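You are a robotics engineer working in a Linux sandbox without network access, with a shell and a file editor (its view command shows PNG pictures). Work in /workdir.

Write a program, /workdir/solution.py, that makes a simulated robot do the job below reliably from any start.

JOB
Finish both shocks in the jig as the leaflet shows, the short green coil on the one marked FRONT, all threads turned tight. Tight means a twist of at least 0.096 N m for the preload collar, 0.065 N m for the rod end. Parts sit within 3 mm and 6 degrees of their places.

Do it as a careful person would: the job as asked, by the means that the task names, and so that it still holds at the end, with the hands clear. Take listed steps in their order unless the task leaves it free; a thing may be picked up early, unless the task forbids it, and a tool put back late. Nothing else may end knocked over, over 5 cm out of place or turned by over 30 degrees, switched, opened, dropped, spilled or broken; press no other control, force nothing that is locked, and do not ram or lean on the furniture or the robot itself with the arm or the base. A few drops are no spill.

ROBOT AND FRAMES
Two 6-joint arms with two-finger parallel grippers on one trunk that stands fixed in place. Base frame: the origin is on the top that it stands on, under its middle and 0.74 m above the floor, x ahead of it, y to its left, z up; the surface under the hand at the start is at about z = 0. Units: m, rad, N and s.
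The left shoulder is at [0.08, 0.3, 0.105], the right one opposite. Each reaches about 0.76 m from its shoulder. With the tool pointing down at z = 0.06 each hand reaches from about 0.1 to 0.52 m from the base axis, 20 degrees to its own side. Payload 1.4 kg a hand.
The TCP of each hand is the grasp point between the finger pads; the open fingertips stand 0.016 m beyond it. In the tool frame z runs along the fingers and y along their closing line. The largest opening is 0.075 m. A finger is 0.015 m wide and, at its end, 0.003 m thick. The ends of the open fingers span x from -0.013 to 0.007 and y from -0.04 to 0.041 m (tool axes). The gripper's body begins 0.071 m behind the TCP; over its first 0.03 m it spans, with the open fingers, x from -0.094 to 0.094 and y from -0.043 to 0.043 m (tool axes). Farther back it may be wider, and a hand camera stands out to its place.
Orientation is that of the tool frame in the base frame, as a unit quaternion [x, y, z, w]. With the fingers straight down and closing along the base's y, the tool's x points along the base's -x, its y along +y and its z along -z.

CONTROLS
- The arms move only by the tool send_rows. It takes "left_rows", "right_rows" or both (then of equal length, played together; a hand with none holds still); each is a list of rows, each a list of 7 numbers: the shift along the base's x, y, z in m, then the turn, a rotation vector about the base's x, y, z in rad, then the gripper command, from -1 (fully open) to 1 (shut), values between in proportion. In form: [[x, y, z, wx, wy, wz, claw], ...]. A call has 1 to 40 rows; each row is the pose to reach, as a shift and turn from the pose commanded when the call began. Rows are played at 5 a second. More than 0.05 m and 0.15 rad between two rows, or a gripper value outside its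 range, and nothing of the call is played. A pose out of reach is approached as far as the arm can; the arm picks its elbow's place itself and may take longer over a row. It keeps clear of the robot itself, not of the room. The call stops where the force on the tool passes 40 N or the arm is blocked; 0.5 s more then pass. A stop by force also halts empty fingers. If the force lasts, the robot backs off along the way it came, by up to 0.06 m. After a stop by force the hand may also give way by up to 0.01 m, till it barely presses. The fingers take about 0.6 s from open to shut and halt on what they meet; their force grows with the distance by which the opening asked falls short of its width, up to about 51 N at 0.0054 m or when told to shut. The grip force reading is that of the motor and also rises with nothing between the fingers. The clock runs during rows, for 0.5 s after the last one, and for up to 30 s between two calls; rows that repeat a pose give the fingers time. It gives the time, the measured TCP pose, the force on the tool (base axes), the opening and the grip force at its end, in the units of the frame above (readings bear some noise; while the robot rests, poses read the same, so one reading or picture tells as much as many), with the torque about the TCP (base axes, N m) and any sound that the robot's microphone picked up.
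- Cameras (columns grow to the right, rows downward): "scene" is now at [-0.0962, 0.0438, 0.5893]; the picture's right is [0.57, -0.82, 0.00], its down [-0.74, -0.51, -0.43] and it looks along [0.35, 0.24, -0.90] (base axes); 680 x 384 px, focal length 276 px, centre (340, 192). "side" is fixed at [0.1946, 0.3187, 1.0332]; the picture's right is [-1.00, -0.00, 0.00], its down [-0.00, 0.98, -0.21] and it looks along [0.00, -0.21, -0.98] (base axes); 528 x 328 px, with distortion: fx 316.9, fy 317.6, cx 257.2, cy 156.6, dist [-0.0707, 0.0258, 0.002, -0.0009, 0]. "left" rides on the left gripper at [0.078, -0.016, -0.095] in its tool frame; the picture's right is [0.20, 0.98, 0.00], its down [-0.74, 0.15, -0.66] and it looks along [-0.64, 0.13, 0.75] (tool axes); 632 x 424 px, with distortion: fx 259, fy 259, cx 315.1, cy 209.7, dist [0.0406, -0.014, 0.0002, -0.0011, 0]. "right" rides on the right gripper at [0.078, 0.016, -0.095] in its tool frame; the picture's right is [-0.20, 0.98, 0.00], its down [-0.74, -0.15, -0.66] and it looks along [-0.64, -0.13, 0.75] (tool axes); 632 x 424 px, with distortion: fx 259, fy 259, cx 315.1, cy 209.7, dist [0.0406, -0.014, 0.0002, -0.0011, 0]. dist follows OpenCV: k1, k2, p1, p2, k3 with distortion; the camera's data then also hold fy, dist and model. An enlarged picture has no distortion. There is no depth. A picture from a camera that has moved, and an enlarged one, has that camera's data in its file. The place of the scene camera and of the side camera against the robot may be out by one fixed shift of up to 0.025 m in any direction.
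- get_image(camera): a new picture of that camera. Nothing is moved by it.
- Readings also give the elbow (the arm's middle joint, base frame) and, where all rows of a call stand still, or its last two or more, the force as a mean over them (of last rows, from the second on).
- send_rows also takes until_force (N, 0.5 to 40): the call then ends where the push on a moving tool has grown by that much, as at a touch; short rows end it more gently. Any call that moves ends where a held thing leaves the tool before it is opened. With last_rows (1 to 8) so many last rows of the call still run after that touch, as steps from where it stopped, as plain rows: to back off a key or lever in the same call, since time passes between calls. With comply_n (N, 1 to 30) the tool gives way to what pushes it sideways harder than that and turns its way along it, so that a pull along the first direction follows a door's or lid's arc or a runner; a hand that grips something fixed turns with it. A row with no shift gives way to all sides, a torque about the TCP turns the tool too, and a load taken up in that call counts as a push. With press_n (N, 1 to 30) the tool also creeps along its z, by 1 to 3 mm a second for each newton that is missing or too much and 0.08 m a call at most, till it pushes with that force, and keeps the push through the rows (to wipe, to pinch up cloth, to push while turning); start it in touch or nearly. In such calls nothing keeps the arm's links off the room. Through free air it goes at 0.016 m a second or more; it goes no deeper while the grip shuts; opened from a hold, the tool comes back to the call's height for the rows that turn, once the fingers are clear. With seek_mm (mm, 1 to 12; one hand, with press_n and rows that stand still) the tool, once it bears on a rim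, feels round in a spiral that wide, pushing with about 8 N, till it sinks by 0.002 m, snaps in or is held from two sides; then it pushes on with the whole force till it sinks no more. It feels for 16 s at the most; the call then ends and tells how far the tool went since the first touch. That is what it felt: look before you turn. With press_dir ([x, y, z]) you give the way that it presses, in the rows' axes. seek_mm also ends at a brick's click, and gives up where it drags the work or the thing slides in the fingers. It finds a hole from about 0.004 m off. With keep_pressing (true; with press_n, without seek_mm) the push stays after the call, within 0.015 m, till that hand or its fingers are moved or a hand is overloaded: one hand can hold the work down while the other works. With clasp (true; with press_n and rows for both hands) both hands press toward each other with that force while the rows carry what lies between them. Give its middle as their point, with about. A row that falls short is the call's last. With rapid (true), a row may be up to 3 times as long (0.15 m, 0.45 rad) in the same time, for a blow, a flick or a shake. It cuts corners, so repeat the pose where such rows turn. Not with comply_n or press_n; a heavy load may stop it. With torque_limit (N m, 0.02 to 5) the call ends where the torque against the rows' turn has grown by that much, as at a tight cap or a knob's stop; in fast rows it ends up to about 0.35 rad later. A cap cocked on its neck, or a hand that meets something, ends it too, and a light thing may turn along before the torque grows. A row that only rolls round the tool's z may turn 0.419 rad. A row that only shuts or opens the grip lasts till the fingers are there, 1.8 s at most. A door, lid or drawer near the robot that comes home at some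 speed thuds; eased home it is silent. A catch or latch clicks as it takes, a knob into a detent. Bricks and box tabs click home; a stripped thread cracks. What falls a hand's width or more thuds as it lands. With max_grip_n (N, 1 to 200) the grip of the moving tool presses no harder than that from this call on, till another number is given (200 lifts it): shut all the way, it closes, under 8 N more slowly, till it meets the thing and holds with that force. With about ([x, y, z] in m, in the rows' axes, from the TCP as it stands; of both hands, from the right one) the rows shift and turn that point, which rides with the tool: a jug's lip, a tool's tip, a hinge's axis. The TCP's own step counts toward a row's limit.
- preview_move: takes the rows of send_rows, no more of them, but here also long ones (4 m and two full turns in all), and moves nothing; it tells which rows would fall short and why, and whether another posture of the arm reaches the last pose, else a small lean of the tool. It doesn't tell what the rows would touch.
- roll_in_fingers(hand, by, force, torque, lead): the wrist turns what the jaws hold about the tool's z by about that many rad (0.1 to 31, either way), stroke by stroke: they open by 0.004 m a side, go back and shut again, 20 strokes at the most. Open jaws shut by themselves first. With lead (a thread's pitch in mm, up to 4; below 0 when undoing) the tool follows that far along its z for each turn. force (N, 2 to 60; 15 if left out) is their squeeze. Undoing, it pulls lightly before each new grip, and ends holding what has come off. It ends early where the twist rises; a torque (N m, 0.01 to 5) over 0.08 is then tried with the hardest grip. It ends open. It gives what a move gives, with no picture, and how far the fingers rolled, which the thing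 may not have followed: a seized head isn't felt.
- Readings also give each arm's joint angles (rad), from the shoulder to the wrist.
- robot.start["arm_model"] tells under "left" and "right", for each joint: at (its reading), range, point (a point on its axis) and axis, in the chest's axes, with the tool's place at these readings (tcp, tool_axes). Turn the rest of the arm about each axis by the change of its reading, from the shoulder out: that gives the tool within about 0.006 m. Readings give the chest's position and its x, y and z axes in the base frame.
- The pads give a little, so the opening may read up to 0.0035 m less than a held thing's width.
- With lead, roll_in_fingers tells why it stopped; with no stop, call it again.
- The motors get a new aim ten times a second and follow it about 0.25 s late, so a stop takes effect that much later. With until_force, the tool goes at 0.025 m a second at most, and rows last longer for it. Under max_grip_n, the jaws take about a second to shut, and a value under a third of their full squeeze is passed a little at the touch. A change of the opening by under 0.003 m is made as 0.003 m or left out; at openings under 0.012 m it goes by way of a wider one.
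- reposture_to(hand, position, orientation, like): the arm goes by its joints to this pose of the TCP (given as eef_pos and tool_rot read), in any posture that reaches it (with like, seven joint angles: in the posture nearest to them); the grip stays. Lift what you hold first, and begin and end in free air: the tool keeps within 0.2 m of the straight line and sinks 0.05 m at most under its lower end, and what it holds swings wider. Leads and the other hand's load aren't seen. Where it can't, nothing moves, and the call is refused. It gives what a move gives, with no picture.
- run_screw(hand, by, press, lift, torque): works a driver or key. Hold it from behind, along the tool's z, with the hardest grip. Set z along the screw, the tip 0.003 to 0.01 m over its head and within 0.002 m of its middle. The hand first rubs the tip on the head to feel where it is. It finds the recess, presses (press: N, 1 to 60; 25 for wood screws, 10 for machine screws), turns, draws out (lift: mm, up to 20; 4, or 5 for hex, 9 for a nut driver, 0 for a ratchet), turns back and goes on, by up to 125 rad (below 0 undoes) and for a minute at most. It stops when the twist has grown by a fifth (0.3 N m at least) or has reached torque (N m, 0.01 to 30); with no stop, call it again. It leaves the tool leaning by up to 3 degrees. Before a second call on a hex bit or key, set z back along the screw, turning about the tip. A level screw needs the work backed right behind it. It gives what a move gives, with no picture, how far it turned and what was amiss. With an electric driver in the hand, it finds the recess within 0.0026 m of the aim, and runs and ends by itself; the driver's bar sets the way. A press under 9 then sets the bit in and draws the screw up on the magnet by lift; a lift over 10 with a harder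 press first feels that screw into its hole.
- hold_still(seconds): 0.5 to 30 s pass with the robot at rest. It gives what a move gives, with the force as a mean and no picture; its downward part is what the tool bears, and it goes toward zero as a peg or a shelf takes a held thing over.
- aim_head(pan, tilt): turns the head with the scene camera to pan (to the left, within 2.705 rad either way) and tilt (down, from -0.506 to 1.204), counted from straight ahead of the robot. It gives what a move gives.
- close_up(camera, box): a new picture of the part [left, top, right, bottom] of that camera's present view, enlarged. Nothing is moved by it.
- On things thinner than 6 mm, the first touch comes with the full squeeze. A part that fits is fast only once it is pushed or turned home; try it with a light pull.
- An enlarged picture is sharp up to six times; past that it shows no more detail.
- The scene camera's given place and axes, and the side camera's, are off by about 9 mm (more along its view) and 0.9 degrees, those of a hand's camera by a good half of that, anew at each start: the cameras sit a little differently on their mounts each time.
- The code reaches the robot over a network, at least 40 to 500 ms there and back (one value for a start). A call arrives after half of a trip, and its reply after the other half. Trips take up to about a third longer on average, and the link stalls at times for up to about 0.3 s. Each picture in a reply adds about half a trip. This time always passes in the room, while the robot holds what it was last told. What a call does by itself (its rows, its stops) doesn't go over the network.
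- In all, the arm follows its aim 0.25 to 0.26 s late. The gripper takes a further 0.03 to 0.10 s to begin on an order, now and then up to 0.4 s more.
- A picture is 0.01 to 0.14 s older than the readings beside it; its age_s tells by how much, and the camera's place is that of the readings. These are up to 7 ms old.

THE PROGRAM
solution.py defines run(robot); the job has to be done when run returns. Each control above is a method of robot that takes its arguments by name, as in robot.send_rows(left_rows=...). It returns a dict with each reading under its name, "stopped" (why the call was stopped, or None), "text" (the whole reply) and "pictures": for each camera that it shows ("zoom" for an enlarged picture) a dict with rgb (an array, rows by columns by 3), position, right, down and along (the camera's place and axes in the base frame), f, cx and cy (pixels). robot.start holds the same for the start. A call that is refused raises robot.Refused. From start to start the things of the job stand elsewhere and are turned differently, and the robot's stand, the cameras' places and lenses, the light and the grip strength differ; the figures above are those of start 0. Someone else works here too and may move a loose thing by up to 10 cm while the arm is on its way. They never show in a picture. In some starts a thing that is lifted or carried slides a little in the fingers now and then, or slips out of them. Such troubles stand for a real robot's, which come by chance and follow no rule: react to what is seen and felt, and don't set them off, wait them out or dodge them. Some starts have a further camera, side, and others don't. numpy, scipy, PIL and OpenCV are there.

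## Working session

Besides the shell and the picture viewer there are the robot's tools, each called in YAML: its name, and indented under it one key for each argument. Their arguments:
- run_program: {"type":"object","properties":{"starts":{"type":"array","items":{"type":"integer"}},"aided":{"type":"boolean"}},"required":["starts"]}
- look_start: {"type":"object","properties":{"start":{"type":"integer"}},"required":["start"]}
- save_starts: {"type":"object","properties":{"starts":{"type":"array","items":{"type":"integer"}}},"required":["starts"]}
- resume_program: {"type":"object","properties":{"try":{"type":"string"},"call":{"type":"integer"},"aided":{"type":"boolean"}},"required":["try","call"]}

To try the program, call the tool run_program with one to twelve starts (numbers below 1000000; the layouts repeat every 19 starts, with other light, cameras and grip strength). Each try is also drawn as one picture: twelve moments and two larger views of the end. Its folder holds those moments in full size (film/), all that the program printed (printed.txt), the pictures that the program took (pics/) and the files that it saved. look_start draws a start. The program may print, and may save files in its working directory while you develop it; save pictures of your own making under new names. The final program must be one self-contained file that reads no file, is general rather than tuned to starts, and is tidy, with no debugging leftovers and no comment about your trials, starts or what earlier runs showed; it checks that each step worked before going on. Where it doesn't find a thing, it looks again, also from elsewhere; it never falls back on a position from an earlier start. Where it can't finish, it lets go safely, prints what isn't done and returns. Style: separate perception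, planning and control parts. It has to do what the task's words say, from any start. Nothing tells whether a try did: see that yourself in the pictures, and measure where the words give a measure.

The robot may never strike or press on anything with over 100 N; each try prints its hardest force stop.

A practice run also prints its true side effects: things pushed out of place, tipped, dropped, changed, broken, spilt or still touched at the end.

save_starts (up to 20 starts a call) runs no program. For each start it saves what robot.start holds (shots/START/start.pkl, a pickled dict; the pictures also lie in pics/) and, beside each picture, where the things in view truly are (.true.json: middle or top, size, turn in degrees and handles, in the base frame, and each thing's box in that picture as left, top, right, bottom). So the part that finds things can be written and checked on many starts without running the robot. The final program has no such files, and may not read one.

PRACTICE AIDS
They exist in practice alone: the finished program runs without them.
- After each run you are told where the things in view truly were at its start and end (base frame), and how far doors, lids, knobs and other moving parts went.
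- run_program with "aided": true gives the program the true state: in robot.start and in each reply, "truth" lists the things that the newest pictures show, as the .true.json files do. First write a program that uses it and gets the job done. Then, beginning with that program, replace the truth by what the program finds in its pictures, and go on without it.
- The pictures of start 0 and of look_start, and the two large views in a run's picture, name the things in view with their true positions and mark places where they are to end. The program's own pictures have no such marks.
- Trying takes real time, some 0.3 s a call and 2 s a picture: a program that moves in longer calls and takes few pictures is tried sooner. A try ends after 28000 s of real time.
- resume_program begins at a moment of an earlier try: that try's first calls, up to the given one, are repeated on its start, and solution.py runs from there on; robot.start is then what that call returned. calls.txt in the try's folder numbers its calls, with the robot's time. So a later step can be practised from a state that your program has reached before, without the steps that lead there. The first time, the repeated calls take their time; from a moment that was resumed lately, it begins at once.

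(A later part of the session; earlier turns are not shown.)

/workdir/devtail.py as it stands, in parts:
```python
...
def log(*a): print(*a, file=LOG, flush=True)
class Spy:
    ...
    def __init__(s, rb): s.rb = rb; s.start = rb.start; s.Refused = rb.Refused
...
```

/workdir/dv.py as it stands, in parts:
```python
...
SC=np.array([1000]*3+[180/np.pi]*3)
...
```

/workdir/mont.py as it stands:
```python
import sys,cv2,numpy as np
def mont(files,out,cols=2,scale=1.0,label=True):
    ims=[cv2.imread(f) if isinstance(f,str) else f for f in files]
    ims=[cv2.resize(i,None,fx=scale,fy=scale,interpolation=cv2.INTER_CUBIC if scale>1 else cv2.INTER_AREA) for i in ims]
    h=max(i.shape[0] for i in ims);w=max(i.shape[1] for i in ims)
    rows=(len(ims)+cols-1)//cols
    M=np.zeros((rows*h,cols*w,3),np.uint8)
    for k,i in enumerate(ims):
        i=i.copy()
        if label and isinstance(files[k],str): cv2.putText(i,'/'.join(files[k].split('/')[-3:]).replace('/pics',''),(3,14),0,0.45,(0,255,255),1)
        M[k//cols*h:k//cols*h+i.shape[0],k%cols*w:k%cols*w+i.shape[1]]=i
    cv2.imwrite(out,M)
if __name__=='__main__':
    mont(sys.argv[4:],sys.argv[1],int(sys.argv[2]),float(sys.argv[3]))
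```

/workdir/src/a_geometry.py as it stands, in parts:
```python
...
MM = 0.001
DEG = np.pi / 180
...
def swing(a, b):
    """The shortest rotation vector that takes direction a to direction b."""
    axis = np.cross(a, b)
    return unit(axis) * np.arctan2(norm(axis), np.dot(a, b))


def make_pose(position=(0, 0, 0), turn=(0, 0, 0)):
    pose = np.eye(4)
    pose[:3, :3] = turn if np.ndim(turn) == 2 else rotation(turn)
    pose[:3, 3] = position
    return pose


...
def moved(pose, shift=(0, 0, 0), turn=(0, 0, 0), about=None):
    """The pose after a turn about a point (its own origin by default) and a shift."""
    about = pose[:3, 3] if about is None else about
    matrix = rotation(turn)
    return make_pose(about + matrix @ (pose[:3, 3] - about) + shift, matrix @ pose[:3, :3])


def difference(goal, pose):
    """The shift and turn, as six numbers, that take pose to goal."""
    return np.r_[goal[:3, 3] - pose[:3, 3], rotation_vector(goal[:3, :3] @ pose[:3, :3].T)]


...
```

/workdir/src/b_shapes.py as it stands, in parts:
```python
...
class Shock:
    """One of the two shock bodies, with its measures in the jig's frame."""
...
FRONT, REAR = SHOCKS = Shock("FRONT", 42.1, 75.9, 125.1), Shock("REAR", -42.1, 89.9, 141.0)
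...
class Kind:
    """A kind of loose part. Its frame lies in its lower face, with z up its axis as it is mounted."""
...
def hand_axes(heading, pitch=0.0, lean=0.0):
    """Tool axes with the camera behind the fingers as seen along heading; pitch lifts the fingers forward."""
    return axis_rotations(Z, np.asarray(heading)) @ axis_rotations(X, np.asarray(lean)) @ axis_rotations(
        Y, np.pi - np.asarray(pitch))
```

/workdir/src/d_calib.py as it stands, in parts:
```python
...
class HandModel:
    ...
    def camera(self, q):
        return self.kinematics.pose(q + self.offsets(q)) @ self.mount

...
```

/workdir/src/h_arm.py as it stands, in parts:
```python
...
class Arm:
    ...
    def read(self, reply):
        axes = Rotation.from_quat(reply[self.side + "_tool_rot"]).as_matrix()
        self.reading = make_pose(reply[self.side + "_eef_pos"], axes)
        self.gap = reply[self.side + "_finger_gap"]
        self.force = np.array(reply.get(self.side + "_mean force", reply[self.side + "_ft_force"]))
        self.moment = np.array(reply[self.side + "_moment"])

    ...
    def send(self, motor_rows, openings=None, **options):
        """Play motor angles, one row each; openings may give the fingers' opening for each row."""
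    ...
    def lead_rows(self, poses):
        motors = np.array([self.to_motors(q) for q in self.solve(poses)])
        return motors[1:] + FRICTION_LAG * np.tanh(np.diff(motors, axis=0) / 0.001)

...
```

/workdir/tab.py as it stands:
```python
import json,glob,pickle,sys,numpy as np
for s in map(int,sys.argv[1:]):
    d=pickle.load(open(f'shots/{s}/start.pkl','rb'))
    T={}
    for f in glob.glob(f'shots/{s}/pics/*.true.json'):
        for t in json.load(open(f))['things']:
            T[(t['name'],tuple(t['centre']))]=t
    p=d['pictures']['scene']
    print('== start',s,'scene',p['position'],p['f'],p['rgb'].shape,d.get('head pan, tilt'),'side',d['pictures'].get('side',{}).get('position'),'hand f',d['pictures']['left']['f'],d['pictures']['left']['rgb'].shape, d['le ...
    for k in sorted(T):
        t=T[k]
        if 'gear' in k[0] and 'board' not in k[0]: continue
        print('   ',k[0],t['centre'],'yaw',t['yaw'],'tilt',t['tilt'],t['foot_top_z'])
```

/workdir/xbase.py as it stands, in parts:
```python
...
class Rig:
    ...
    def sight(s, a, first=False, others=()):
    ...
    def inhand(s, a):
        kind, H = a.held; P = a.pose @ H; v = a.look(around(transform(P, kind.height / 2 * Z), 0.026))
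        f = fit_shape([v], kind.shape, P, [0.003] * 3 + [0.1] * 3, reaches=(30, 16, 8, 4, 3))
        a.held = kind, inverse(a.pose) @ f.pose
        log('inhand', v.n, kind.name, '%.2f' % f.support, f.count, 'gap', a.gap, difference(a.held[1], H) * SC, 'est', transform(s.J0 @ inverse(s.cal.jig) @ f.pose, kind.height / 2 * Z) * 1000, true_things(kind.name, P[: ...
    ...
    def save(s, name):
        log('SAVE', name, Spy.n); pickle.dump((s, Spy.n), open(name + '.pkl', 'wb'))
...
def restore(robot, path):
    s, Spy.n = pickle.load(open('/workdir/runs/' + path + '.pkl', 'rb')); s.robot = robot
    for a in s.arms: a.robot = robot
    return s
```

```bash
cd /workdir && cat src/h_arm.py devtail.py xbase.py x1.py mk.sh dv.py
```

```text
# =============================================================================
# Control: one arm
# =============================================================================

FRICTION_LAG = np.array([4.0, 4.5, 4.5, 6.0, 6.0, 5.0]) / 1000
DITHER = np.array([1, -0.85, 0.7, -0.6, 0.5, -0.4, 0.3, -0.15, 0])


def camera_pose(picture):
    axes = np.c_[picture["right"], picture["down"], picture["along"]]
    return make_pose(picture["position"], Rotation.from_matrix(axes).as_matrix())


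class Camera:
    """Takes enlarged pictures of chosen points."""

    def __init__(self, robot, name):
        self.robot, self.name = robot, name
        self.full = robot.start["pictures"][name]
        self.grey = table_grey(self.full["rgb"])

    def frame(self, pose, points):
        """The box of the full picture that holds the points; the whole picture without points."""
        size = np.array(self.full["rgb"].shape[1::-1])
        if points is None:
            return [0, 0, int(size[0]), int(size[1])]
        local = transform(inverse(pose), points)
        pixels = self.full["f"] * local[:, :2] / np.maximum(local[:, 2:], 0.01) + (self.full["cx"], self.full["cy"])
        low, high = np.clip(pixels.min(0), 0, size), np.clip(pixels.max(0), 0, size)
        half = size / 2 * max(((high - low) / size).max(), 1 / 6)
        middle = np.clip((low + high) / 2, half, size - half)
        return [int(value) for value in np.r_[middle - half, middle + half]]

    def take(self, pose, points=None):
        return self.robot.close_up(camera=self.name, box=self.frame(pose, points))["pictures"]["zoom"]


def table_grey(rgb):
    """The colour of the table: the median of the picture's greyish pixels that are not dark."""
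    pixels = rgb[::3, ::3].reshape(-1, 3).astype(float)
    brightness = pixels.max(1)
    greyish = (np.ptp(pixels, axis=1) <= 0.3 * brightness) & (brightness >= 0.45 * np.percentile(brightness, 90))
    return np.maximum(np.median(pixels[greyish] if greyish.any() else pixels, axis=0), 1)


class Arm:
    """Moves one arm in true joint angles and poses, allowing for its errors and its friction."""

    def __init__(self, robot, side):
        self.robot, self.side = robot, side
        self.kinematics = Kinematics(robot.start["arm_model"][side], np.round(robot.start["chest position"], 3))
        self.camera = Camera(robot, side)
        self.read(robot.start)
        self.model = HandModel(self.kinematics, inverse(self.reading) @ camera_pose(self.camera.full))
        self.command = self.reading
        self.opening = MAX_GAP
        self.held = None

    def read(self, reply):
        axes = Rotation.from_quat(reply[self.side + "_tool_rot"]).as_matrix()
        self.reading = make_pose(reply[self.side + "_eef_pos"], axes)
        self.gap = reply[self.side + "_finger_gap"]
        self.force = np.array(reply.get(self.side + "_mean force", reply[self.side + "_ft_force"]))
        self.moment = np.array(reply[self.side + "_moment"])

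    @property
    def motors(self):
        return self.kinematics.joints(self.reading)

    @property
    def joints(self):
        motors = self.motors
        return motors + self.model.offsets(motors)

    @property
    def pose(self):
        return self.kinematics.pose(self.joints)

    def to_motors(self, joints):
        return joints - self.model.offsets(joints - self.model.errors[6:12])

    def margin(self, joints):
        return self.kinematics.margin(joints - self.model.errors[6:12])

    def solve(self, poses):
        joints = self.kinematics.joints(np.asarray(poses))
        if np.min(self.margin(joints)) < 0:
            raise Setback("out of reach")
        return joints

    def send(self, motor_rows, openings=None, **options):
        """Play motor angles, one row each; openings may give the fingers' opening for each row."""
        motor_rows = np.clip(motor_rows, self.kinematics.lower + 0.002, self.kinematics.upper - 0.002)
        poses = self.kinematics.pose(motor_rows)
        openings = [self.opening] * len(poses) if openings is None else openings
        for first in range(0, len(poses), 40):
            batch = list(zip(poses, openings))[first:first + 40]
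            rows = [[*difference(pose, self.command).tolist(), float(1 - 2 * opening / MAX_GAP)]
                    for pose, opening in batch]
            reply = self.robot.send_rows(**{self.side + "_rows": rows}, **options)
            self.read(reply)
            self.command, self.opening = batch[-1]
            if reply["stopped"] or "out of reach" in reply["text"]:
                short = difference(self.command, self.reading)
                self.command = self.reading
                if reply["stopped"] or norm(short[:3]) > 10 * MM or norm(short[3:]) > 0.05:
                    raise Setback(f"the {self.side} arm was held up: {reply['stopped'] or 'out of reach'}")

    def rows_through(self, corners, speed=1.0):
        """Motor rows from the present command through true joint angles, easing in and out."""
        path = np.array([self.kinematics.joints(self.command)] + [self.to_motors(q) for q in corners])
        path = np.vstack([np.linspace(a, b, 12, endpoint=False) for a, b in zip(path, path[1:])] + [path[-1]])
        poses = self.kinematics.pose(path)
        effort = np.max([np.linalg.norm(np.diff(poses[:, :3, 3], axis=0), axis=1) / 0.04,
                         np.linalg.norm(np.diff(poses[:, :3, :3], axis=0), axis=(1, 2)) / np.sqrt(2) / 0.14,
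                         np.abs(np.diff(path, axis=0)).max(1) / 0.2], axis=0)
        progress = np.r_[0, np.cumsum(effort)] / speed
        count = int(progress[-1]) + 2
        pace = np.r_[0.5, np.ones(count - 2), 0.4]
        stations = np.cumsum(pace) / pace.sum() * progress[-1]
        return np.array([np.interp(stations, progress, column) for column in path.T]).T

    def travel(self, corners, speed=1.0):
        rows = self.rows_through(corners, speed)
        self.send(np.vstack([rows, rows[-1]]))

    def line_rows(self, start, goal, step):
        """Motor rows along a straight line, each ahead by the lag that friction causes."""
        change = difference(goal, start)
        count = 1 + int(max(norm(change[:3]) / step, norm(change[3:]) / 0.1))
        poses = [moved(start, *(share * change).reshape(2, 3)) for share in np.linspace(0, 1, count + 1)]
        return self.lead_rows(poses)

    def lead_rows(self, poses):
        motors = np.array([self.to_motors(q) for q in self.solve(poses)])
        return motors[1:] + FRICTION_LAG * np.tanh(np.diff(motors, axis=0) / 0.001)

    def line(self, goal, step=8 * MM):
        self.send(self.line_rows(self.pose, goal, step))

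    def settle(self, goal, point=None, tolerance=0.7 * MM, tries=3):
        """Shake the joints free of their friction until the point that rides with the tool is at its goal."""
        own = np.zeros(3) if point is None else transform(inverse(goal), point)
        motors = self.to_motors(self.solve(goal))
        for _ in range(tries):
            far = norm(difference(goal, self.pose) * (1, 1, 1, 0.1, 0.1, 0.1)) > 6 * MM
            approach = self.line_rows(self.pose, goal, 8 * MM) if far else np.zeros((0, 6))
            self.send(np.vstack([approach, motors + 2.2 * np.outer(DITHER, FRICTION_LAG * (1, 1, -1, 1, -1, 1))]))
            error = difference(self.reading, self.command)
            self.command = moved(self.command, *(0.6 * error).reshape(2, 3))
            if norm(transform(self.pose, own) - transform(goal, own)) < tolerance:
                break

    def grip(self, opening, force=None):
        options = {} if force is None else {"max_grip_n": force}
        self.send([self.kinematics.joints(self.command)] * 2, [opening] * 2, **options)

    def look(self, points=None):
        """An enlarged picture of the points from this hand's camera."""
        picture = self.camera.take(self.model.camera(self.motors), points)
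        self.reading = camera_pose(picture) @ inverse(self.model.nominal_mount)
        return self.locate(View(picture, None, self.camera.grey))

    def locate(self, view):
        """Give a view that was just taken the camera's pose, and tell it what the hand hides."""
        view.pose = self.model.camera(self.motors)
        view.hidden = placed(finger_shape(self.gap) + PALM, self.pose)
        return view


# ---- development scaffolding ----
import pickle, time, os, traceback
np.set_printoptions(precision=2, suppress=True, linewidth=170)
SC = np.array([1000] * 3 + [180 / np.pi] * 3)
LOG = open('log.txt', 'w')
def log(*a): print(*a, file=LOG, flush=True)
class Spy:
    n = 0
    last = None
    truth = None
    def __init__(s, rb): s.rb = rb; s.start = rb.start; s.Refused = rb.Refused
    def __getattr__(s, name):
        if name.startswith('__'): raise AttributeError(name)
        def f(**k):
            r = getattr(s.rb, name)(**k); Spy.n += 1
            if 'time_s' in r: Spy.last = r
            if r.get('truth'): Spy.truth = r['truth']
            odd = [l for l in r['text'].split('\n') if not l.startswith(('time_s', 'left_', 'right_', 'chest', 'head', 'taken')) and 'joints allow' not in l and 'of its own' not in l]
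            if odd or r['stopped']: log('  !!', Spy.n, name, r['stopped'], odd)
            return r
        return f
    def __reduce__(s): return (int, ())
def true_things(name, near):
    T = [t for t in Spy.truth or [] if t['name'] == name]
    if T:
        t = min(T, key=lambda t: norm(np.array(t['centre']) - near)); return t['centre'], t['yaw'], t['tilt'], {k: v for k, v in t.items() if k not in ('name', 'centre', 'yaw', 'tilt', 'box', 'size')}
_look = Arm.look
os.makedirs('views', exist_ok=True)
def look_logged(self, points=None):
    v = _look(self, points); v.n = Spy.n
    pickle.dump(dict(side=self.side, pose=v.pose, tool=self.pose, gap=self.gap, grey=self.camera.grey, f=v.focal, cx=v.centre[0] + .5, cy=v.centre[1] + .5, motors=self.motors), open(f'views/{Spy.n:03d}.pkl', 'wb'))
    return v
Arm.look = look_logged
def around(centre, r): return np.asarray(centre) + r * np.array(list(itertools.product((-1, 1), repeat=3))) * 0.75
KINDS = {k.name: k for k in (COLLAR, CUP, ROD_END, GREEN_COIL, ORANGE_COIL)}
class Rig:
    def __init__(s, robot):
        s.robot = robot; s.arms = [Arm(robot, h) for h in ('left', 'right')]; s.cal = Calibration([a.model for a in s.arms])
        T = robot.start['truth']; s.obs = []; s.parts = []
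        l = min((t for t in T if t['name'] == 'leaflet'), key=lambda t: t['centre'][1])['centre']
        s.J0 = make_pose([0.305 if l[0] > 0.5 else 0.255, l[1] + 0.51, 0]); s.T = T
    def things(s):
        A = ORIGIN if s.cal.jig is None else s.cal.jig @ inverse(s.J0); J = A @ s.J0; s.obs = []; s.parts = []
        for t in s.T:
            P = A @ make_pose(t['centre'], (0, 0, t['yaw'] * DEG)); h = np.array(t['size']) / 2
            if t['name'] == 'leaflet': s.obs.append(Obstacle(P @ make_pose((0, 0.0, -0.015), (-0.47, 0, 0)), (0.21, 0.036, 0.149)))
            elif t['name'] in KINDS:
                k = KINDS[t['name']]
                if t['tilt'] > 60: P = P @ make_pose(turn=(t['tilt'] * DEG, 0, 0))
                P = P @ make_pose((0, 0, -k.height / 2)); s.obs.append(upright(P, k.radius, 0, k.height, len(s.parts))); s.parts.append((k, P))
            elif t['name'] == 'peg board': s.obs.append(upright(P, h[:2], -0.01, 0.003))
            else: s.obs.append(Obstacle(P, h))
        s.obs += [upright(make_pose((-0.02, 0, 0)), 0.07, 0, 0.7), upright(J, (0.024, 0.072), 0, 0.024)]
        for k in SHOCKS: s.obs += [upright(J @ k.frame, 0.01, 0, k.body_top + 0.008, k), upright(J @ k.frame, 0.002, 0, k.tip, k)]
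    def space(s, a, skip=(), gap=None):
        b = hand_balls(a.gap if gap is None else gap)
        if a.held: b = np.vstack([part_balls(*a.held), b])
        return Space(a.kinematics, [o for o in s.obs if o.owner is None or o.owner not in skip], b)
    def go(s, a, pose): a.travel(s.space(a).route(a.joints, a.solve(pose)))
    def park(s, a): a.travel(s.space(a).route(a.joints, np.array([0.15 if a.side == 'left' else -0.15, -0.5, 1.65, 1.4, 0, 0])))
    def jigpts(s, J, pad): return transform(J, [(x * (0.024 + pad), y * (0.072 + pad), 0) for x in (-1, 1) for y in (-1, 1)] + [(x * pad, y * (0.045 + pad), 0.14 + pad) for x in (-1, 1) for y in (-1, 1)])
    def sight(s, a, first=False, others=()):
        J = s.J0 if s.cal.jig is None else s.cal.jig
        v = a.look(s.jigpts(J, 0.035 if first else 0.008))
        if a.held: others = [*others, *placed(a.held[0].shape, a.pose @ a.held[1])]
        P = J
        if first:
            ys, xs = np.mgrid[0:v.size[1]:4, 0:v.size[0]:4]; m = cast(placed(JIG, J), v.eye, v.rays(np.c_[xs.ravel(), ys.ravel()]))[1].reshape(xs.shape); sc = 0
            for k, w in ((BLUE, 3), (BRASS, 1)):
                t = (m == k).astype('f'); t -= cv2.GaussianBlur(t, (0, 0), 5)
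                sc = sc + w * cv2.matchTemplate(np.pad(likeness(k, v.rgb[::4, ::4]).astype('f'), 30), t, cv2.TM_CCORR)
            c = J[:3, 3] + 0.05 * Z; P = moved(J, turn=swing(c - v.eye, v.rays(v.project(c) + (np.array(cv2.minMaxLoc(sc)[3]) - 30) * 4)), about=v.eye)
        f = fit_shape([v], JIG, P, [0.02] * 3 + [0.1] * 3 if first else [0.003] * 3 + [0.015] * 3, others, reaches=(25, 20, 14, 8, 4, 3, 3) if first else (12, 6, 3, 3))
        p0 = a.pose
        if f.support > 0.5 and f.count > 40: s.cal.add_jig(a.model, a.motors, v.pose, f)
        log('sight', v.n, a.side, '%.2f' % f.support, f.count, difference(f.pose, J) * SC, 'tool', difference(inverse(s.cal.jig) @ a.pose, inverse(J) @ p0) * SC)
        return a.locate(v)
    def calibrate(s):
        s.things()
        for a in s.arms: s.park(a)
        for a in s.arms:
            sg = 1 if a.side == 'left' else -1; V = []
            J = s.J0[:3, 3]; az = np.arctan2(*(J - a.kinematics.base)[1::-1])
            for k, (hd, pitch, back, z, gap) in enumerate(((az, 0.6, 0.05, 0.21, 75), (az + sg * 0.9, 0.35, 0.05, 0.17, 45), (az, 0.5, 0.12, 0.14, 60))):
                for ex in np.arange(0, 0.8, 0.05):
                    R = rotation(ex * np.array([np.sin(az), -np.cos(az), 0])) @ hand_axes(hd, pitch)
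                    P = make_pose(J + (-back * np.cos(hd), -back * np.sin(hd), z), R)
                    if a.margin(a.kinematics.joints(P)) > 0.08: break
                a.opening = gap * MM; s.go(a, P); v = a.look(transform(a.pose, [(x, y, z) for x, z in ((7, 25), (0, -35)) for y in (-50, 50)] * np.array(MM)))
                v.pose = a.model.nominal_mount; v.hidden = PALM; v.gap = a.gap; V.append(v)
                f = fit_shape(V, lambda v: finger_shape(v.gap), ORIGIN, [0.005] * 3 + [0.007] * 3, reaches=(40, 25, 12, 6, 3, 3)); s.cal.add_fingers(a.model, f)
                log('fingers', f.support, a.model.errors[:6] * SC)
                s.sight(a, True); s.things()
            a.opening = MAX_GAP; s.park(a)
            log(a.side, a.model.errors[6:] / DEG, s.cal.jig[:2, 3] * 1000)
    def fit_part(s, a, kind, P, tag=''):
        c = transform(P, kind.height / 2 * Z); v = a.look(around(c, 0.04))
        f = fit_shape([v], kind.shape, P, [0.006, 0.006, 0.001, 0.02, 0.02, 0.1], placed(JIG, s.cal.jig), reaches=(30, 16, 8, 4, 3))
        log('part', tag, v.n, kind.name, '%.2f' % f.support, f.count, difference(f.pose, P) * SC); return f.pose
    def inhand(s, a):
        kind, H = a.held; P = a.pose @ H; v = a.look(around(transform(P, kind.height / 2 * Z), 0.026))
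        f = fit_shape([v], kind.shape, P, [0.003] * 3 + [0.1] * 3, reaches=(30, 16, 8, 4, 3))
        a.held = kind, inverse(a.pose) @ f.pose
        log('inhand', v.n, kind.name, '%.2f' % f.support, f.count, 'gap', a.gap, difference(a.held[1], H) * SC, 'est', transform(s.J0 @ inverse(s.cal.jig) @ f.pose, kind.height / 2 * Z) * 1000, true_things(kind.name, P[:3, 3]))
    def pick(s, a, i, G, gap, force):
        "G: function part pose -> tool pose"
        kind, P = s.parts[i]; a.opening = MAX_GAP
        s.go(a, moved(G(P), 0.05 * Z)); P = s.fit_part(a, kind, P); a.opening = gap
        a.settle(moved(G(P), 0.015 * Z), tries=1); P = s.fit_part(a, kind, P)
        a.settle(G(P)); log('at grasp', difference(G(P), a.pose) * SC)
        a.grip(0, force); log('gap', a.gap, Spy.last[a.side + '_finger_force'], difference(G(P), a.pose) * SC)
        a.held = kind, inverse(a.pose) @ P; s.obs = [o for o in s.obs if o.owner != i]
        a.line(moved(G(P), 0.05 * Z)); s.inhand(a)
    def save(s, name):
        log('SAVE', name, Spy.n); pickle.dump((s, Spy.n), open(name + '.pkl', 'wb'))
    def scene(s, pts):
        c = Camera(s.robot, 'scene') if not hasattr(s, 'sc') else s.sc; s.sc = c; c.robot = s.robot; c.take(camera_pose(c.full), pts); log('scene', Spy.n)
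def restore(robot, path):
    s, Spy.n = pickle.load(open('/workdir/runs/' + path + '.pkl', 'rb')); s.robot = robot
    for a in s.arms: a.robot = robot
    return s
def run(robot):
    robot = Spy(robot); s = Rig(robot); s.calibrate(); s.scene(s.jigpts(s.J0, 0.02)); s.save('cal')
    a = s.arms[0]; b = s.arms[1]
    i = min((i for i, p in enumerate(s.parts) if p[0] is COLLAR), key=lambda i: s.parts[i][1][0, 3])
    R = hand_axes(-0.5, 12 * DEG)
    s.pick(a, i, lambda P: make_pose(transform(P, 5.5 * MM * Z) - R @ (0, 0, 11.5 * MM), R), 44 * MM, 15)
    s.save('held')
    S = s.cal.jig @ FRONT.frame
    def tool_for(z):
        P = make_pose(S[:3, 3], hand_axes(-0.3, 12 * DEG)); P = moved(P, turn=swing((P @ a.held[1])[:3, 2], Z))
        return moved(P, (s.cal.jig @ FRONT.frame)[:3, 3] + z * Z - (P @ a.held[1])[:3, 3])
    s.go(a, tool_for(FRONT.tip + 0.012)); s.sight(a); s.inhand(a)
    a.settle(tool_for(FRONT.body_top + 0.012)); s.sight(a); a.settle(tool_for(FRONT.body_top + 0.006))
    for z in (70, 60, 50, 46, 43, 40, 37, 34):
        a.line(tool_for(z * MM), 3 * MM); log(z, difference(a.pose, tool_for(z * MM)) * SC, a.force, a.moment, true_things(COLLAR.name, S[:3, 3]))
        if (a.pose @ a.held[1])[2, 3] > z * MM + 0.004: break
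    s.inhand(a); s.sight(a); s.scene(s.jigpts(s.J0, 0.02)); s.save('on')
#!/bin/bash
cd /workdir; cat src/*.py devtail.py "$@" > solution.py; python3 -c "import ast;ast.parse(open('solution.py').read())"
import pickle,glob,sys,time
for f in sorted(glob.glob('/workdir/src/*.py')): exec(compile(open(f).read(),f,'exec'))
from mont import mont
np.set_printoptions(precision=2,suppress=True,linewidth=170)
SC=np.array([1000]*3+[180/np.pi]*3)
def campose(p): return make_pose(p['position'],Rotation.from_matrix(np.c_[p['right'],p['down'],p['along']]).as_matrix())
def draw(view,shape,others=(),k=1,img=None,col=(0,255,0),sp=3):
    if img is None: img=cv2.resize(np.clip(view.rgb[...,::-1]*140,0,255).astype(np.uint8),None,fx=k,fy=k,interpolation=cv2.INTER_CUBIC)
    if not len(shape): return img
    P,N,M=visible_edges(view,shape,[*others,*view.hidden],sp*norm(shape[0][1][:3,3]-view.eye)/view.focal)
    for u in (view.project(P)+0.5)*k-0.5: img[int(round(u[1])),int(round(u[0]))]=col
    return img
from scipy.spatial import cKDTree
def refine_geo(fn,G,free,groups,poses,spread,reach=3,expected=None,others=lambda k:(),damp=1.0):
    "groups: list of lists of views sharing one pose. fn(G,view)->shape"
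    n=len(free);H=np.eye(n)*damp;b=np.zeros(n);res=[];back=[]
    for k,(vs,P) in enumerate(zip(groups,poses)):
        A=np.zeros((6+n,6+n));r=np.zeros(6+n)
        for v in vs:
            sp=4*norm(P[:3,3]-v.eye)/v.focal
            pts,nr,mat=visible_edges(v,placed(fn(G,v),P),[*others(k),*v.hidden],sp)
            if len(pts)<5:continue
            u=v.project(pts);off,ql=find_edges(v,u,nr,mat,reach)
            Jg=np.zeros((len(u),n))
            for i,name in enumerate(free):
                G2=dict(G);G2[name]+=0.03;PP=[];TT=[]
                for so,po in placed(fn(G2,v),P):
                    a,t=so.contours((v.eye-po[:3,3])@po[:3,:3],sp);PP.append(transform(po,a));TT.append(t@po[:3,:3].T)
                PP=np.vstack(PP);d,j=cKDTree(PP).query(pts)
                Jg[:,i]=((v.project(PP[j])-u)*nr).sum(1)/0.03*(d<0.1*MM)
            Jf=np.c_[edge_jacobian(v,pts,nr,P[:3,3]),Jg];w=ql/(1+(off/max(0.8,reach/3))**2)**2
            A+=Jf.T*w@Jf;r+=Jf.T@(w*off);res.append(np.c_[off,ql,mat])
        pr=np.diag(1/np.square(spread));A[:6,:6]+=pr
        if expected is not None:r[:6]+=pr@difference(expected[k],P)
        S=np.linalg.solve(A[:6,:6],np.c_[A[:6,6:],r[:6]]);back.append(S)
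        H+=A[6:,6:]-A[6:,:6]@S[:,:-1];b+=r[6:]-A[6:,:6]@S[:,-1]
    d=np.linalg.solve(H,b);G=dict(G)
    for i,name in enumerate(free):G[name]=round(float(G[name]+d[i]),3)
    poses=[moved(P,*(S[:,-1]-S[:,:-1]@d).reshape(2,3)) for P,S in zip(poses,back)]
    res=np.vstack(res)
    print({int(m):(len(x),round(float(np.mean(x[:,1]>0.25)),2),round(float(np.median(x[x[:,1]>0.25,0])),2),round(float(np.median(abs(x[x[:,1]>0.25,0]))),2)) for m in np.unique(res[:,2]) for x in [res[res[:,2]==m]]})
    return G,poses
def loadview(run,n):
    d=pickle.load(open(f'{run}/views/{n:03d}.pkl','rb'));d['rgb']=cv2.imread(f'{run}/pics/{n:03d}_zoom.png')[...,::-1]
    v=View(d,d['pose'],d['grey']);v.d=d;v.n=n
    if 'tool' in d:v.tool=d['tool'];v.hidden=placed(finger_shape(d['gap'])+PALM,d['tool'])
    return v
```

View /workdir/start0/pics/000_scene.png

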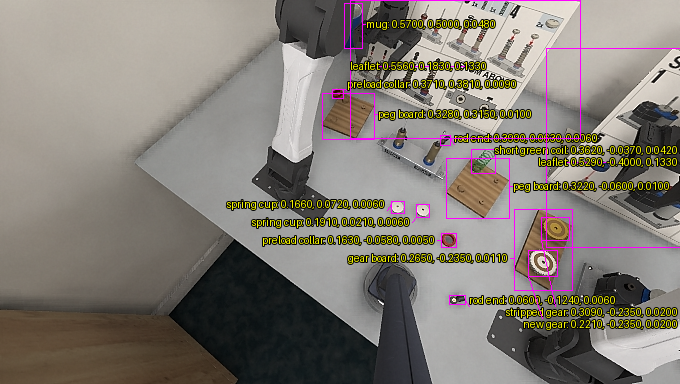

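```bash
cd /workdir && python3 tab.py 1 0 && ls v | head -80 && cat runs/007_start1/log.txt
```

```text
== start 1 scene [-0.2588 -0.4797  0.6275] 511.7 (384, 680, 3) None side [0.0444 0.1393 0.967 ] hand f 259.0 (424, 632, 3) [0.3969, 0.2957, 0.1081] [0.3968, -0.2962, 0.1206]
    gear board [0.265, -0.335, 0.011] yaw -90.0 tilt 0 [0.0, 0.022]
    leaflet [0.529, -0.5, 0.133] yaw -90.0 tilt 0 [0.0, 0.265]
    leaflet [0.536, 0.049, 0.133] yaw -94.0 tilt 0 [0.0, 0.265]
    long orange coil [0.23, 0.157, 0.05] yaw -105.0 tilt 0 [0.008, 0.092]
    mug [0.57, 0.4, 0.048] yaw 130.0 tilt 0 [0.0, 0.095]
    peg board [0.187, 0.14, 0.01] yaw -105.0 tilt 0 [0.0, 0.019]
    peg board [0.34, -0.168, 0.01] yaw -88.0 tilt 0 [0.0, 0.019]
    preload collar [0.203, 0.018, 0.005] yaw -18.0 tilt 0 [0.0, 0.009]
    preload collar [0.359, 0.075, 0.005] yaw 161.0 tilt 0 [0.0, 0.009]
    rod end [0.254, -0.021, 0.006] yaw 89.0 tilt 98 [-0.002, 0.013]
    rod end [0.364, 0.125, 0.006] yaw -104.0 tilt 98 [-0.002, 0.013]
    short green coil [0.377, -0.14, 0.042] yaw -88.0 tilt 0 [0.008, 0.076]
    spring cup [0.195, -0.195, 0.006] yaw 68.0 tilt 0 [0.0, 0.012]
    spring cup [0.301, -0.079, 0.013] yaw -127.0 tilt 16 [0.004, 0.023]
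== start 0 scene [-0.0962  0.0438  0.5893] 276.3 (384, 680, 3) [0.6, 1.127] side [0.1946 0.3187 1.0332] hand f 259.0 (424, 632, 3) [0.3971, 0.2969, 0.1187] [0.3962, -0.2963, 0.1245]
    gear board [0.265, -0.235, 0.011] yaw -90.0 tilt 0 [0.0, 0.022]
    leaflet [0.529, -0.4, 0.133] yaw -90.0 tilt 0 [0.0, 0.265]
    leaflet [0.556, 0.183, 0.133] yaw -85.0 tilt 0 [0.0, 0.265]
    long orange coil [0.313, 0.446, 0.042] yaw 141.0 tilt 0 [0.0, 0.084]
    mug [0.57, 0.5, 0.048] yaw 130.0 tilt 0 [0.0, 0.095]
    peg board [0.322, -0.06, 0.01] yaw -96.0 tilt 0 [0.0, 0.019]
    peg board [0.328, 0.315, 0.01] yaw -81.0 tilt 0 [0.0, 0.019]
    preload collar [0.163, -0.058, 0.005] yaw -114.0 tilt 0 [0.0, 0.009]
    preload collar [0.371, 0.381, 0.009] yaw -68.0 tilt 21 [-0.001, 0.02]
    rod end [0.06, -0.124, 0.006] yaw -133.0 tilt 98 [-0.002, 0.013]
    rod end [0.399, 0.063, 0.006] yaw -108.0 tilt 98 [-0.002, 0.013]
    short green coil [0.362, -0.037, 0.042] yaw -96.0 tilt 0 [0.008, 0.076]
    spring cup [0.166, 0.072, 0.006] yaw 87.0 tilt 0 [0.0, 0.012]
    spring cup [0.191, 0.021, 0.006] yaw -13.0 tilt 0 [0.0, 0.012]
a.jpg
a.png
b.jpg
fingers 0.9023255813953488 [ 1.46 -8.02 -2.33 -0.05  0.16  0.24]
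sight 5 left 0.80 150 [ -2.09 -22.62  13.39  -4.31  -0.99   3.27] tool [ 8.77  9.3  -8.67  4.32  0.98 -3.3 ]
fingers 0.8755102040816326 [ 1.55 -7.76 -2.47 -0.01  0.17  0.35]
sight 8 left 0.90 155 [ 4.18 -2.62  2.3  -0.06 -1.59 -0.75] tool [ 0.63  1.82 -1.08  0.18  1.58  0.67]
fingers 0.859481582537517 [ 1.43 -7.72 -2.43 -0.01  0.22  0.36]
sight 11 left 0.93 123 [-0.19  1.63  0.05  0.11 -0.    0.25] tool [-0.04 -0.81  0.06 -0.11 -0.07 -0.16]
left [0.   0.4  0.31 3.34 0.33 4.26 0.   0.04 0.03 0.32 0.86 0.  ] [289.64  10.92]
fingers 0.9372197309417041 [ 2.07  0.57 -7.36 -0.1  -0.25  0.01]
sight 15 right 0.84 132 [ 20.27 -12.46  -7.32  -3.02  -0.75   3.68] tool [-19.48   3.32   5.79   3.03   0.82  -3.55]
fingers 0.9308943089430894 [ 2.25  0.71 -7.23 -0.07 -0.35  0.06]
sight 18 right 0.87 146 [-0.02  2.56  0.33  0.44 -0.02  0.36] tool [ 0.06 -1.16 -0.18 -0.39  0.07 -0.23]
fingers 0.9349593495934959 [ 2.22  0.63 -7.17 -0.09 -0.36  0.04]
sight 21 right 0.89 134 [ 1.72 -0.19 -0.9   0.08  0.08 -0.09] tool [-1.17  0.51  0.54  0.   -0.02  0.16]
right [ 1.04 -0.37 -0.33 -0.82 -0.78  3.09  0.    0.04  0.02  0.46  0.78  0.  ] [301.61  19.49]
scene 23
SAVE cal 23
```

```bash
cd /workdir && python3 - <<'E'
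s=open('devtail.py').read()
s=s.replace("def __init__(s, rb): s.rb = rb;","def __init__(s, rb): _register(); s.rb = rb;")
s+='''
import sys, types
def _register():
    m = types.ModuleType(__name__); m.__dict__.update(globals()); sys.modules[__name__] = m
Kind.__reduce__ = Shock.__reduce__ = lambda s: [n for n, v in globals().items() if v is s and n.isupper()][0]
'''
open('devtail.py','w').write(s)
E
./mk.sh xbase.py x1.py
```

```text
(no output)
```

run_program:
  starts: [1]
  aided: true

```text
start 1: the program ran to its end; ended at 66 s after 45 calls; force stops 0; side effects: sj collar rear is still touched; picture: runs/008_start1/film.png
truly, at the start (base frame, m): short green coil middle [0.377, -0.14, 0.042], turned -88.0 degrees; spring cup middle [0.195, -0.195, 0.006], turned 68.0 degrees; long orange coil middle [0.23, 0.157, 0.05], turned -105.0 degrees; spring cup middle [0.301, -0.079, 0.013], turned -127.0 degrees; preload collar middle [0.359, 0.075, 0.005], turned 161.0 degrees; rod end middle [0.254, -0.021, 0.006], turned 89.0 degrees; preload collar middle [0.203, 0.018, 0.005], turned -18.0 degrees; rod end middle [0.364, 0.125, 0.006], turned -104.0 degrees; stripped gear middle [0.309, -0.335, 0.02], turned -90.0 degrees; gear board middle [0.265, -0.335, 0.011], turned -90.0 degrees; peg board middle [0.34, -0.168, 0.01], turned -88.0 degrees; new gear middle [0.221, -0.335, 0.02], turned -90.0 degrees; mug middle [0.57, 0.4, 0.048], turned 130.0 degrees; leaflet middle [0.529, -0.5, 0.133], turned -90.0 degrees; leaflet middle [0.536, 0.049, 0.133], turned -94.0 degrees; peg board middle [0.187, 0.14, 0.01], turned -105.0 degrees
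truly, at the end (base frame, m): short green coil middle [0.377, -0.14, 0.042], turned -88.0 degrees; spring cup middle [0.195, -0.195, 0.006], turned 68.0 degrees; long orange coil middle [0.23, 0.157, 0.05], turned -105.0 degrees; spring cup middle [0.301, -0.079, 0.013], turned -127.0 degrees; preload collar middle [0.359, 0.075, 0.005], turned 161.0 degrees; rod end middle [0.254, -0.021, 0.006], turned 89.0 degrees; preload collar middle [0.306, 0.051, 0.08], turned -7.0 degrees; rod end middle [0.364, 0.125, 0.006], turned -104.0 degrees; peg board middle [0.187, 0.14, 0.01], turned -105.0 degrees; stripped gear middle [0.309, -0.335, 0.02], turned -90.0 degrees; new gear middle [0.221, -0.335, 0.02], turned -90.0 degrees; gear board middle [0.265, -0.335, 0.011], turned -90.0 degrees; leaflet middle [0.536, 0.049, 0.133], turned -94.0 degrees; peg board middle [0.34, -0.168, 0.01], turned -88.0 degrees; leaflet middle [0.529, -0.5, 0.133], turned -90.0 degrees; scrap tray middle [0.332, -0.67, 0.012], turned -90.0 degrees
```

```bash
cd /workdir && tail -n +14 runs/008_start1/log.txt; ls runs/008_start1/pics | tail -12; python3 mont.py v/a.jpg 3 0.8 $(ls runs/008_start1/pics/*zoom.png | tail -9)
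```

```text
right [ 1.04 -0.37 -0.33 -0.8  -0.74  3.18  0.    0.03  0.01  0.44  0.79  0.  ] [301.83  19.33]
scene 23
SAVE cal 23
part  25 preload collar 0.93 128 [-2.23 -0.61  0.18 -0.15 -0.11 -0.  ]
part  27 preload collar 0.93 150 [-1.12 -0.22  0.23 -0.22 -0.24  0.  ]
at grasp [-1.46  0.52 -1.3   0.12  0.37 -0.13]
gap 0.0283 12.6 [-0.82  1.73 -1.24  0.33  0.22 -0.22]
inhand 33 preload collar 0.84 176 gap 0.0283 [ 0.14 -1.1   0.36  0.02 -0.75  0.04] est [195.53  21.28  49.52] ([0.199, 0.023, 0.049], -18.0, 1, {'foot_top_z': [0.044, 0.054]})
SAVE held 33
sight 35 left 0.74 183 [-0.62  0.87 -0.9  -0.02  0.1  -0.07] tool [ 0.26 -0.79  0.79 -0.06 -0.13  0.04]
inhand 36 preload collar 0.81 181 gap 0.028 [-0.1   0.06  0.13 -0.21 -0.01  0.04] est [301.13  52.08 140.12] ([0.301, 0.052, 0.141], -7.0, 1, {'foot_top_z': [0.136, 0.146]})
sight 40 left 0.82 160 [-1.47 -1.23  0.37 -0.07 -0.2  -0.19] tool [ 1.38  1.08 -0.23  0.06  0.01  0.24]
70 [ 0.84 -0.86  4.36 -0.26 -0.26 -0.04] [ 0.8 -0.7  1.9] [0.07 0.04 0.04] ([0.359, 0.075, 0.005], 161.0, 0, {'foot_top_z': [0.0, 0.009]})
inhand 43 preload collar 0.69 153 gap 0.028 [ 0.14 -0.05 -0.15  0.16  0.96 -0.02] est [305.36  51.19  79.48] ([0.306, 0.051, 0.08], -7.0, 2, {'foot_top_z': [0.075, 0.085]})
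sight 44 left 0.85 164 [-0.63 -0.32 -0.2  -0.04 -0.16 -0.05] tool [ 0.61  0.27  0.21  0.   -0.02  0.07]
scene 45
SAVE on 45
042_zoom.json
042_zoom.png
043_zoom.json
043_zoom.png
049_zoom.json
049_zoom.png
053_zoom.json
053_zoom.png
054_zoom.json
054_zoom.png
055_zoom.json
055_zoom.png
```

View /workdir/v/a.jpg

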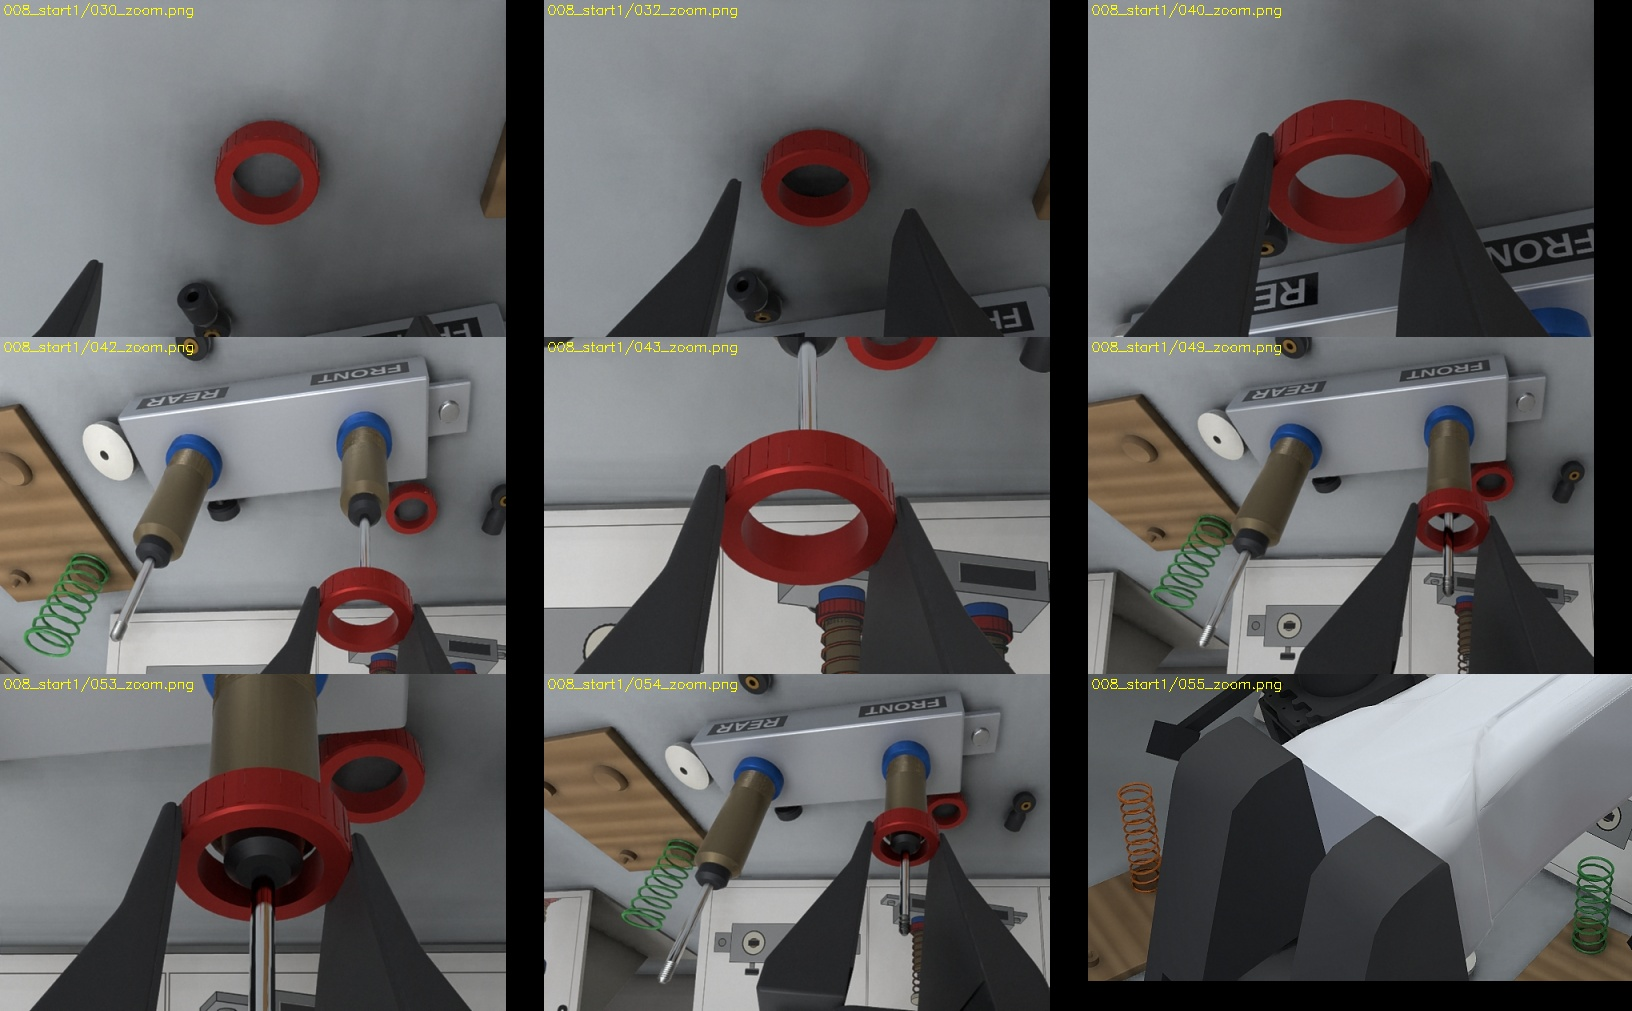

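```bash
cd /workdir && python3 - <<'E'
s=open('devtail.py').read()
s=s.replace("            if r.get('truth'): Spy.truth","            if 'zoom' in r.get('pictures', {}): cv2.imwrite(f'views/{Spy.n:03d}.png', r['pictures']['zoom']['rgb'][..., ::-1], [cv2.IMWRITE_PNG_COMPRESSION, 1])\n            if r.get('truth'): Spy.truth")
open('devtail.py','w').write(s)
s=open('dv.py').read()
s=s.replace("{run}/pics/{n:03d}_zoom.png","{run}/views/{n:03d}.png")
open('dv.py','w').write(s)
E
cat > x2.py <<'E'
def run(robot):
    robot = Spy(robot); s = restore(robot, '008_start1/on'); a = s.arms[0]
    for b in s.arms: b.camera.robot = robot
    S = s.cal.jig @ FRONT.frame
    def tool_for(z, hd=-0.3, d=(0, 0, 0)):
        P = make_pose(S[:3, 3], hand_axes(hd, 12 * DEG)); P = moved(P, turn=swing((P @ a.held[1])[:3, 2], Z))
        return moved(P, (s.cal.jig @ FRONT.frame)[:3, 3] + z * Z + d - (P @ a.held[1])[:3, 3])
    def rep(tag, z, hd=-0.3):
        log(tag, Spy.n, z, difference(a.pose, tool_for(z * MM, hd)) * SC, a.force, a.moment, a.gap)
    a.send(a.lead_rows([a.pose, tool_for(0.072)] + [tool_for(0.071, d=r * MM * np.array([np.cos(t), np.sin(t), 0])) for t, r in zip(np.arange(10) * 1.2, (2, 2, 2, 2, 2, 2, 2, 1.5, 1, 0))])); rep('wiggle', 71)
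    for z in (65, 55, 50, 47, 45, 43, 41, 39, 37, 35):
        a.send(a.lead_rows([tool_for((z + 3) * MM), tool_for((z+1.5) * MM), tool_for(z * MM)])); rep('down', z)
        if (a.pose @ a.held[1])[2, 3] > z * MM + 0.006: break
    s.inhand(a); s.sight(a); s.save('on')
E
./mk.sh xbase.py x2.py; df -h /workdir | tail -1
```

```text
/dev/vda        252G  1.7G   80G   3% /
```

resume_program:
  try: "008_start1"
  call: 45
  aided: true

```text
start 1: the program ran to its end; ended at 80 s after 13 calls; force stops 0; side effects: sj collar rear is still touched; picture: runs/009_start1/film.png
truly, at the start (base frame, m): short green coil middle [0.377, -0.14, 0.042], turned -88.0 degrees; spring cup middle [0.195, -0.195, 0.006], turned 68.0 degrees; long orange coil middle [0.23, 0.157, 0.05], turned -105.0 degrees; spring cup middle [0.301, -0.079, 0.013], turned -127.0 degrees; preload collar middle [0.359, 0.075, 0.005], turned 161.0 degrees; rod end middle [0.254, -0.021, 0.006], turned 89.0 degrees; preload collar middle [0.203, 0.018, 0.005], turned -18.0 degrees; rod end middle [0.364, 0.125, 0.006], turned -104.0 degrees; stripped gear middle [0.309, -0.335, 0.02], turned -90.0 degrees; gear board middle [0.265, -0.335, 0.011], turned -90.0 degrees; peg board middle [0.34, -0.168, 0.01], turned -88.0 degrees; new gear middle [0.221, -0.335, 0.02], turned -90.0 degrees; mug middle [0.57, 0.4, 0.048], turned 130.0 degrees; leaflet middle [0.529, -0.5, 0.133], turned -90.0 degrees; leaflet middle [0.536, 0.049, 0.133], turned -94.0 degrees; peg board middle [0.187, 0.14, 0.01], turned -105.0 degrees
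truly, at the end (base frame, m): short green coil middle [0.377, -0.14, 0.042], turned -88.0 degrees; spring cup middle [0.195, -0.195, 0.006], turned 68.0 degrees; long orange coil middle [0.23, 0.157, 0.05], turned -105.0 degrees; spring cup middle [0.301, -0.079, 0.013], turned -127.0 degrees; preload collar middle [0.359, 0.075, 0.005], turned 161.0 degrees; rod end middle [0.254, -0.021, 0.006], turned 89.0 degrees; preload collar middle [0.305, 0.051, 0.047], turned -7.0 degrees; rod end middle [0.364, 0.125, 0.006], turned -104.0 degrees; peg board middle [0.187, 0.14, 0.01], turned -105.0 degrees; stripped gear middle [0.309, -0.335, 0.02], turned -90.0 degrees; new gear middle [0.221, -0.335, 0.02], turned -90.0 degrees; gear board middle [0.265, -0.335, 0.011], turned -90.0 degrees; leaflet middle [0.536, 0.049, 0.133], turned -94.0 degrees; peg board middle [0.34, -0.168, 0.01], turned -88.0 degrees; leaflet middle [0.529, -0.5, 0.133], turned -90.0 degrees; scrap tray middle [0.332, -0.67, 0.012], turned -90.0 degrees
```

```bash
cd /workdir && cat runs/009_start1/log.txt; tail -4 runs/009_start1/calls.txt | cut -c1-200; python3 mont.py v/a.jpg 2 1 $(ls runs/009_start1/views/*.png | tail -2)
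```

```text
wiggle 46 71 [ 0.65  0.82  0.   -0.45 -0.11  0.29] [ 0.1  1.6 -0.5] [-0.03 -0.01  0.05] 0.028
down 47 65 [ 0.61 -0.51  3.05 -0.56 -0.22  0.17] [-0.3  0.   0.2] [0.06 0.01 0.03] 0.028
down 48 55 [ 0.33 -0.52  5.08 -0.69 -0.45  0.14] [-0.2  0.5  0.8] [ 0.07  0.05 -0.01] 0.028
down 49 50 [ 0.39 -0.66  5.38 -0.69 -0.45  0.14] [-0.5 -0.3  0.9] [ 0.05  0.05 -0.01] 0.028
down 50 47 [ 0.35 -0.62  4.78 -0.69 -0.45  0.14] [ 0.7 -0.7  1.9] [ 0.05  0.03 -0.02] 0.028
down 51 45 [ 0.32 -0.5   5.18 -0.69 -0.45  0.14] [ 1.  -0.6  1.1] [ 0.03  0.01 -0.02] 0.028
down 52 43 [ 0.38 -0.38  4.68 -0.7  -0.45  0.14] [-0.7 -0.3  2. ] [0.03 0.05 0.  ] 0.028
down 53 41 [ 0.17 -0.46  4.58 -0.69 -0.45  0.14] [ 0.4 -0.7  0.9] [ 0.05  0.02 -0.02] 0.028
down 54 39 [ 0.26 -0.54  5.18 -0.69 -0.45  0.14] [-0.5 -0.2  0.2] [0.02 0.07 0.04] 0.028
down 55 37 [ 0.14 -0.42  5.39 -0.69 -0.45  0.14] [ 0.2 -0.3  1.7] [ 0.03  0.04 -0.01] 0.028
down 56 35 [ 0.14 -0.51  6.99 -0.69 -0.45  0.14] [0.8 0.3 3.8] [0.   0.02 0.01] 0.028
inhand 57 preload collar 0.43 99 gap 0.028 [ 0.14  0.01 -0.07 -0.08  0.42  0.04] est [304.97  51.27  46.78] ([0.305, 0.051, 0.047], -7.0, 1, {'foot_top_z': [0.043, 0.052]})
sight 58 left 0.89 144 [-0.48 -0.24 -0.3   0.01 -0.06  0.13] tool [ 0.45  0.21  0.31  0.01 -0.06 -0.04]
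SAVE on 58
55 78.6 s send_rows
56 79.7 s send_rows
57 79.9 s close_up
58 80.2 s close_up
```

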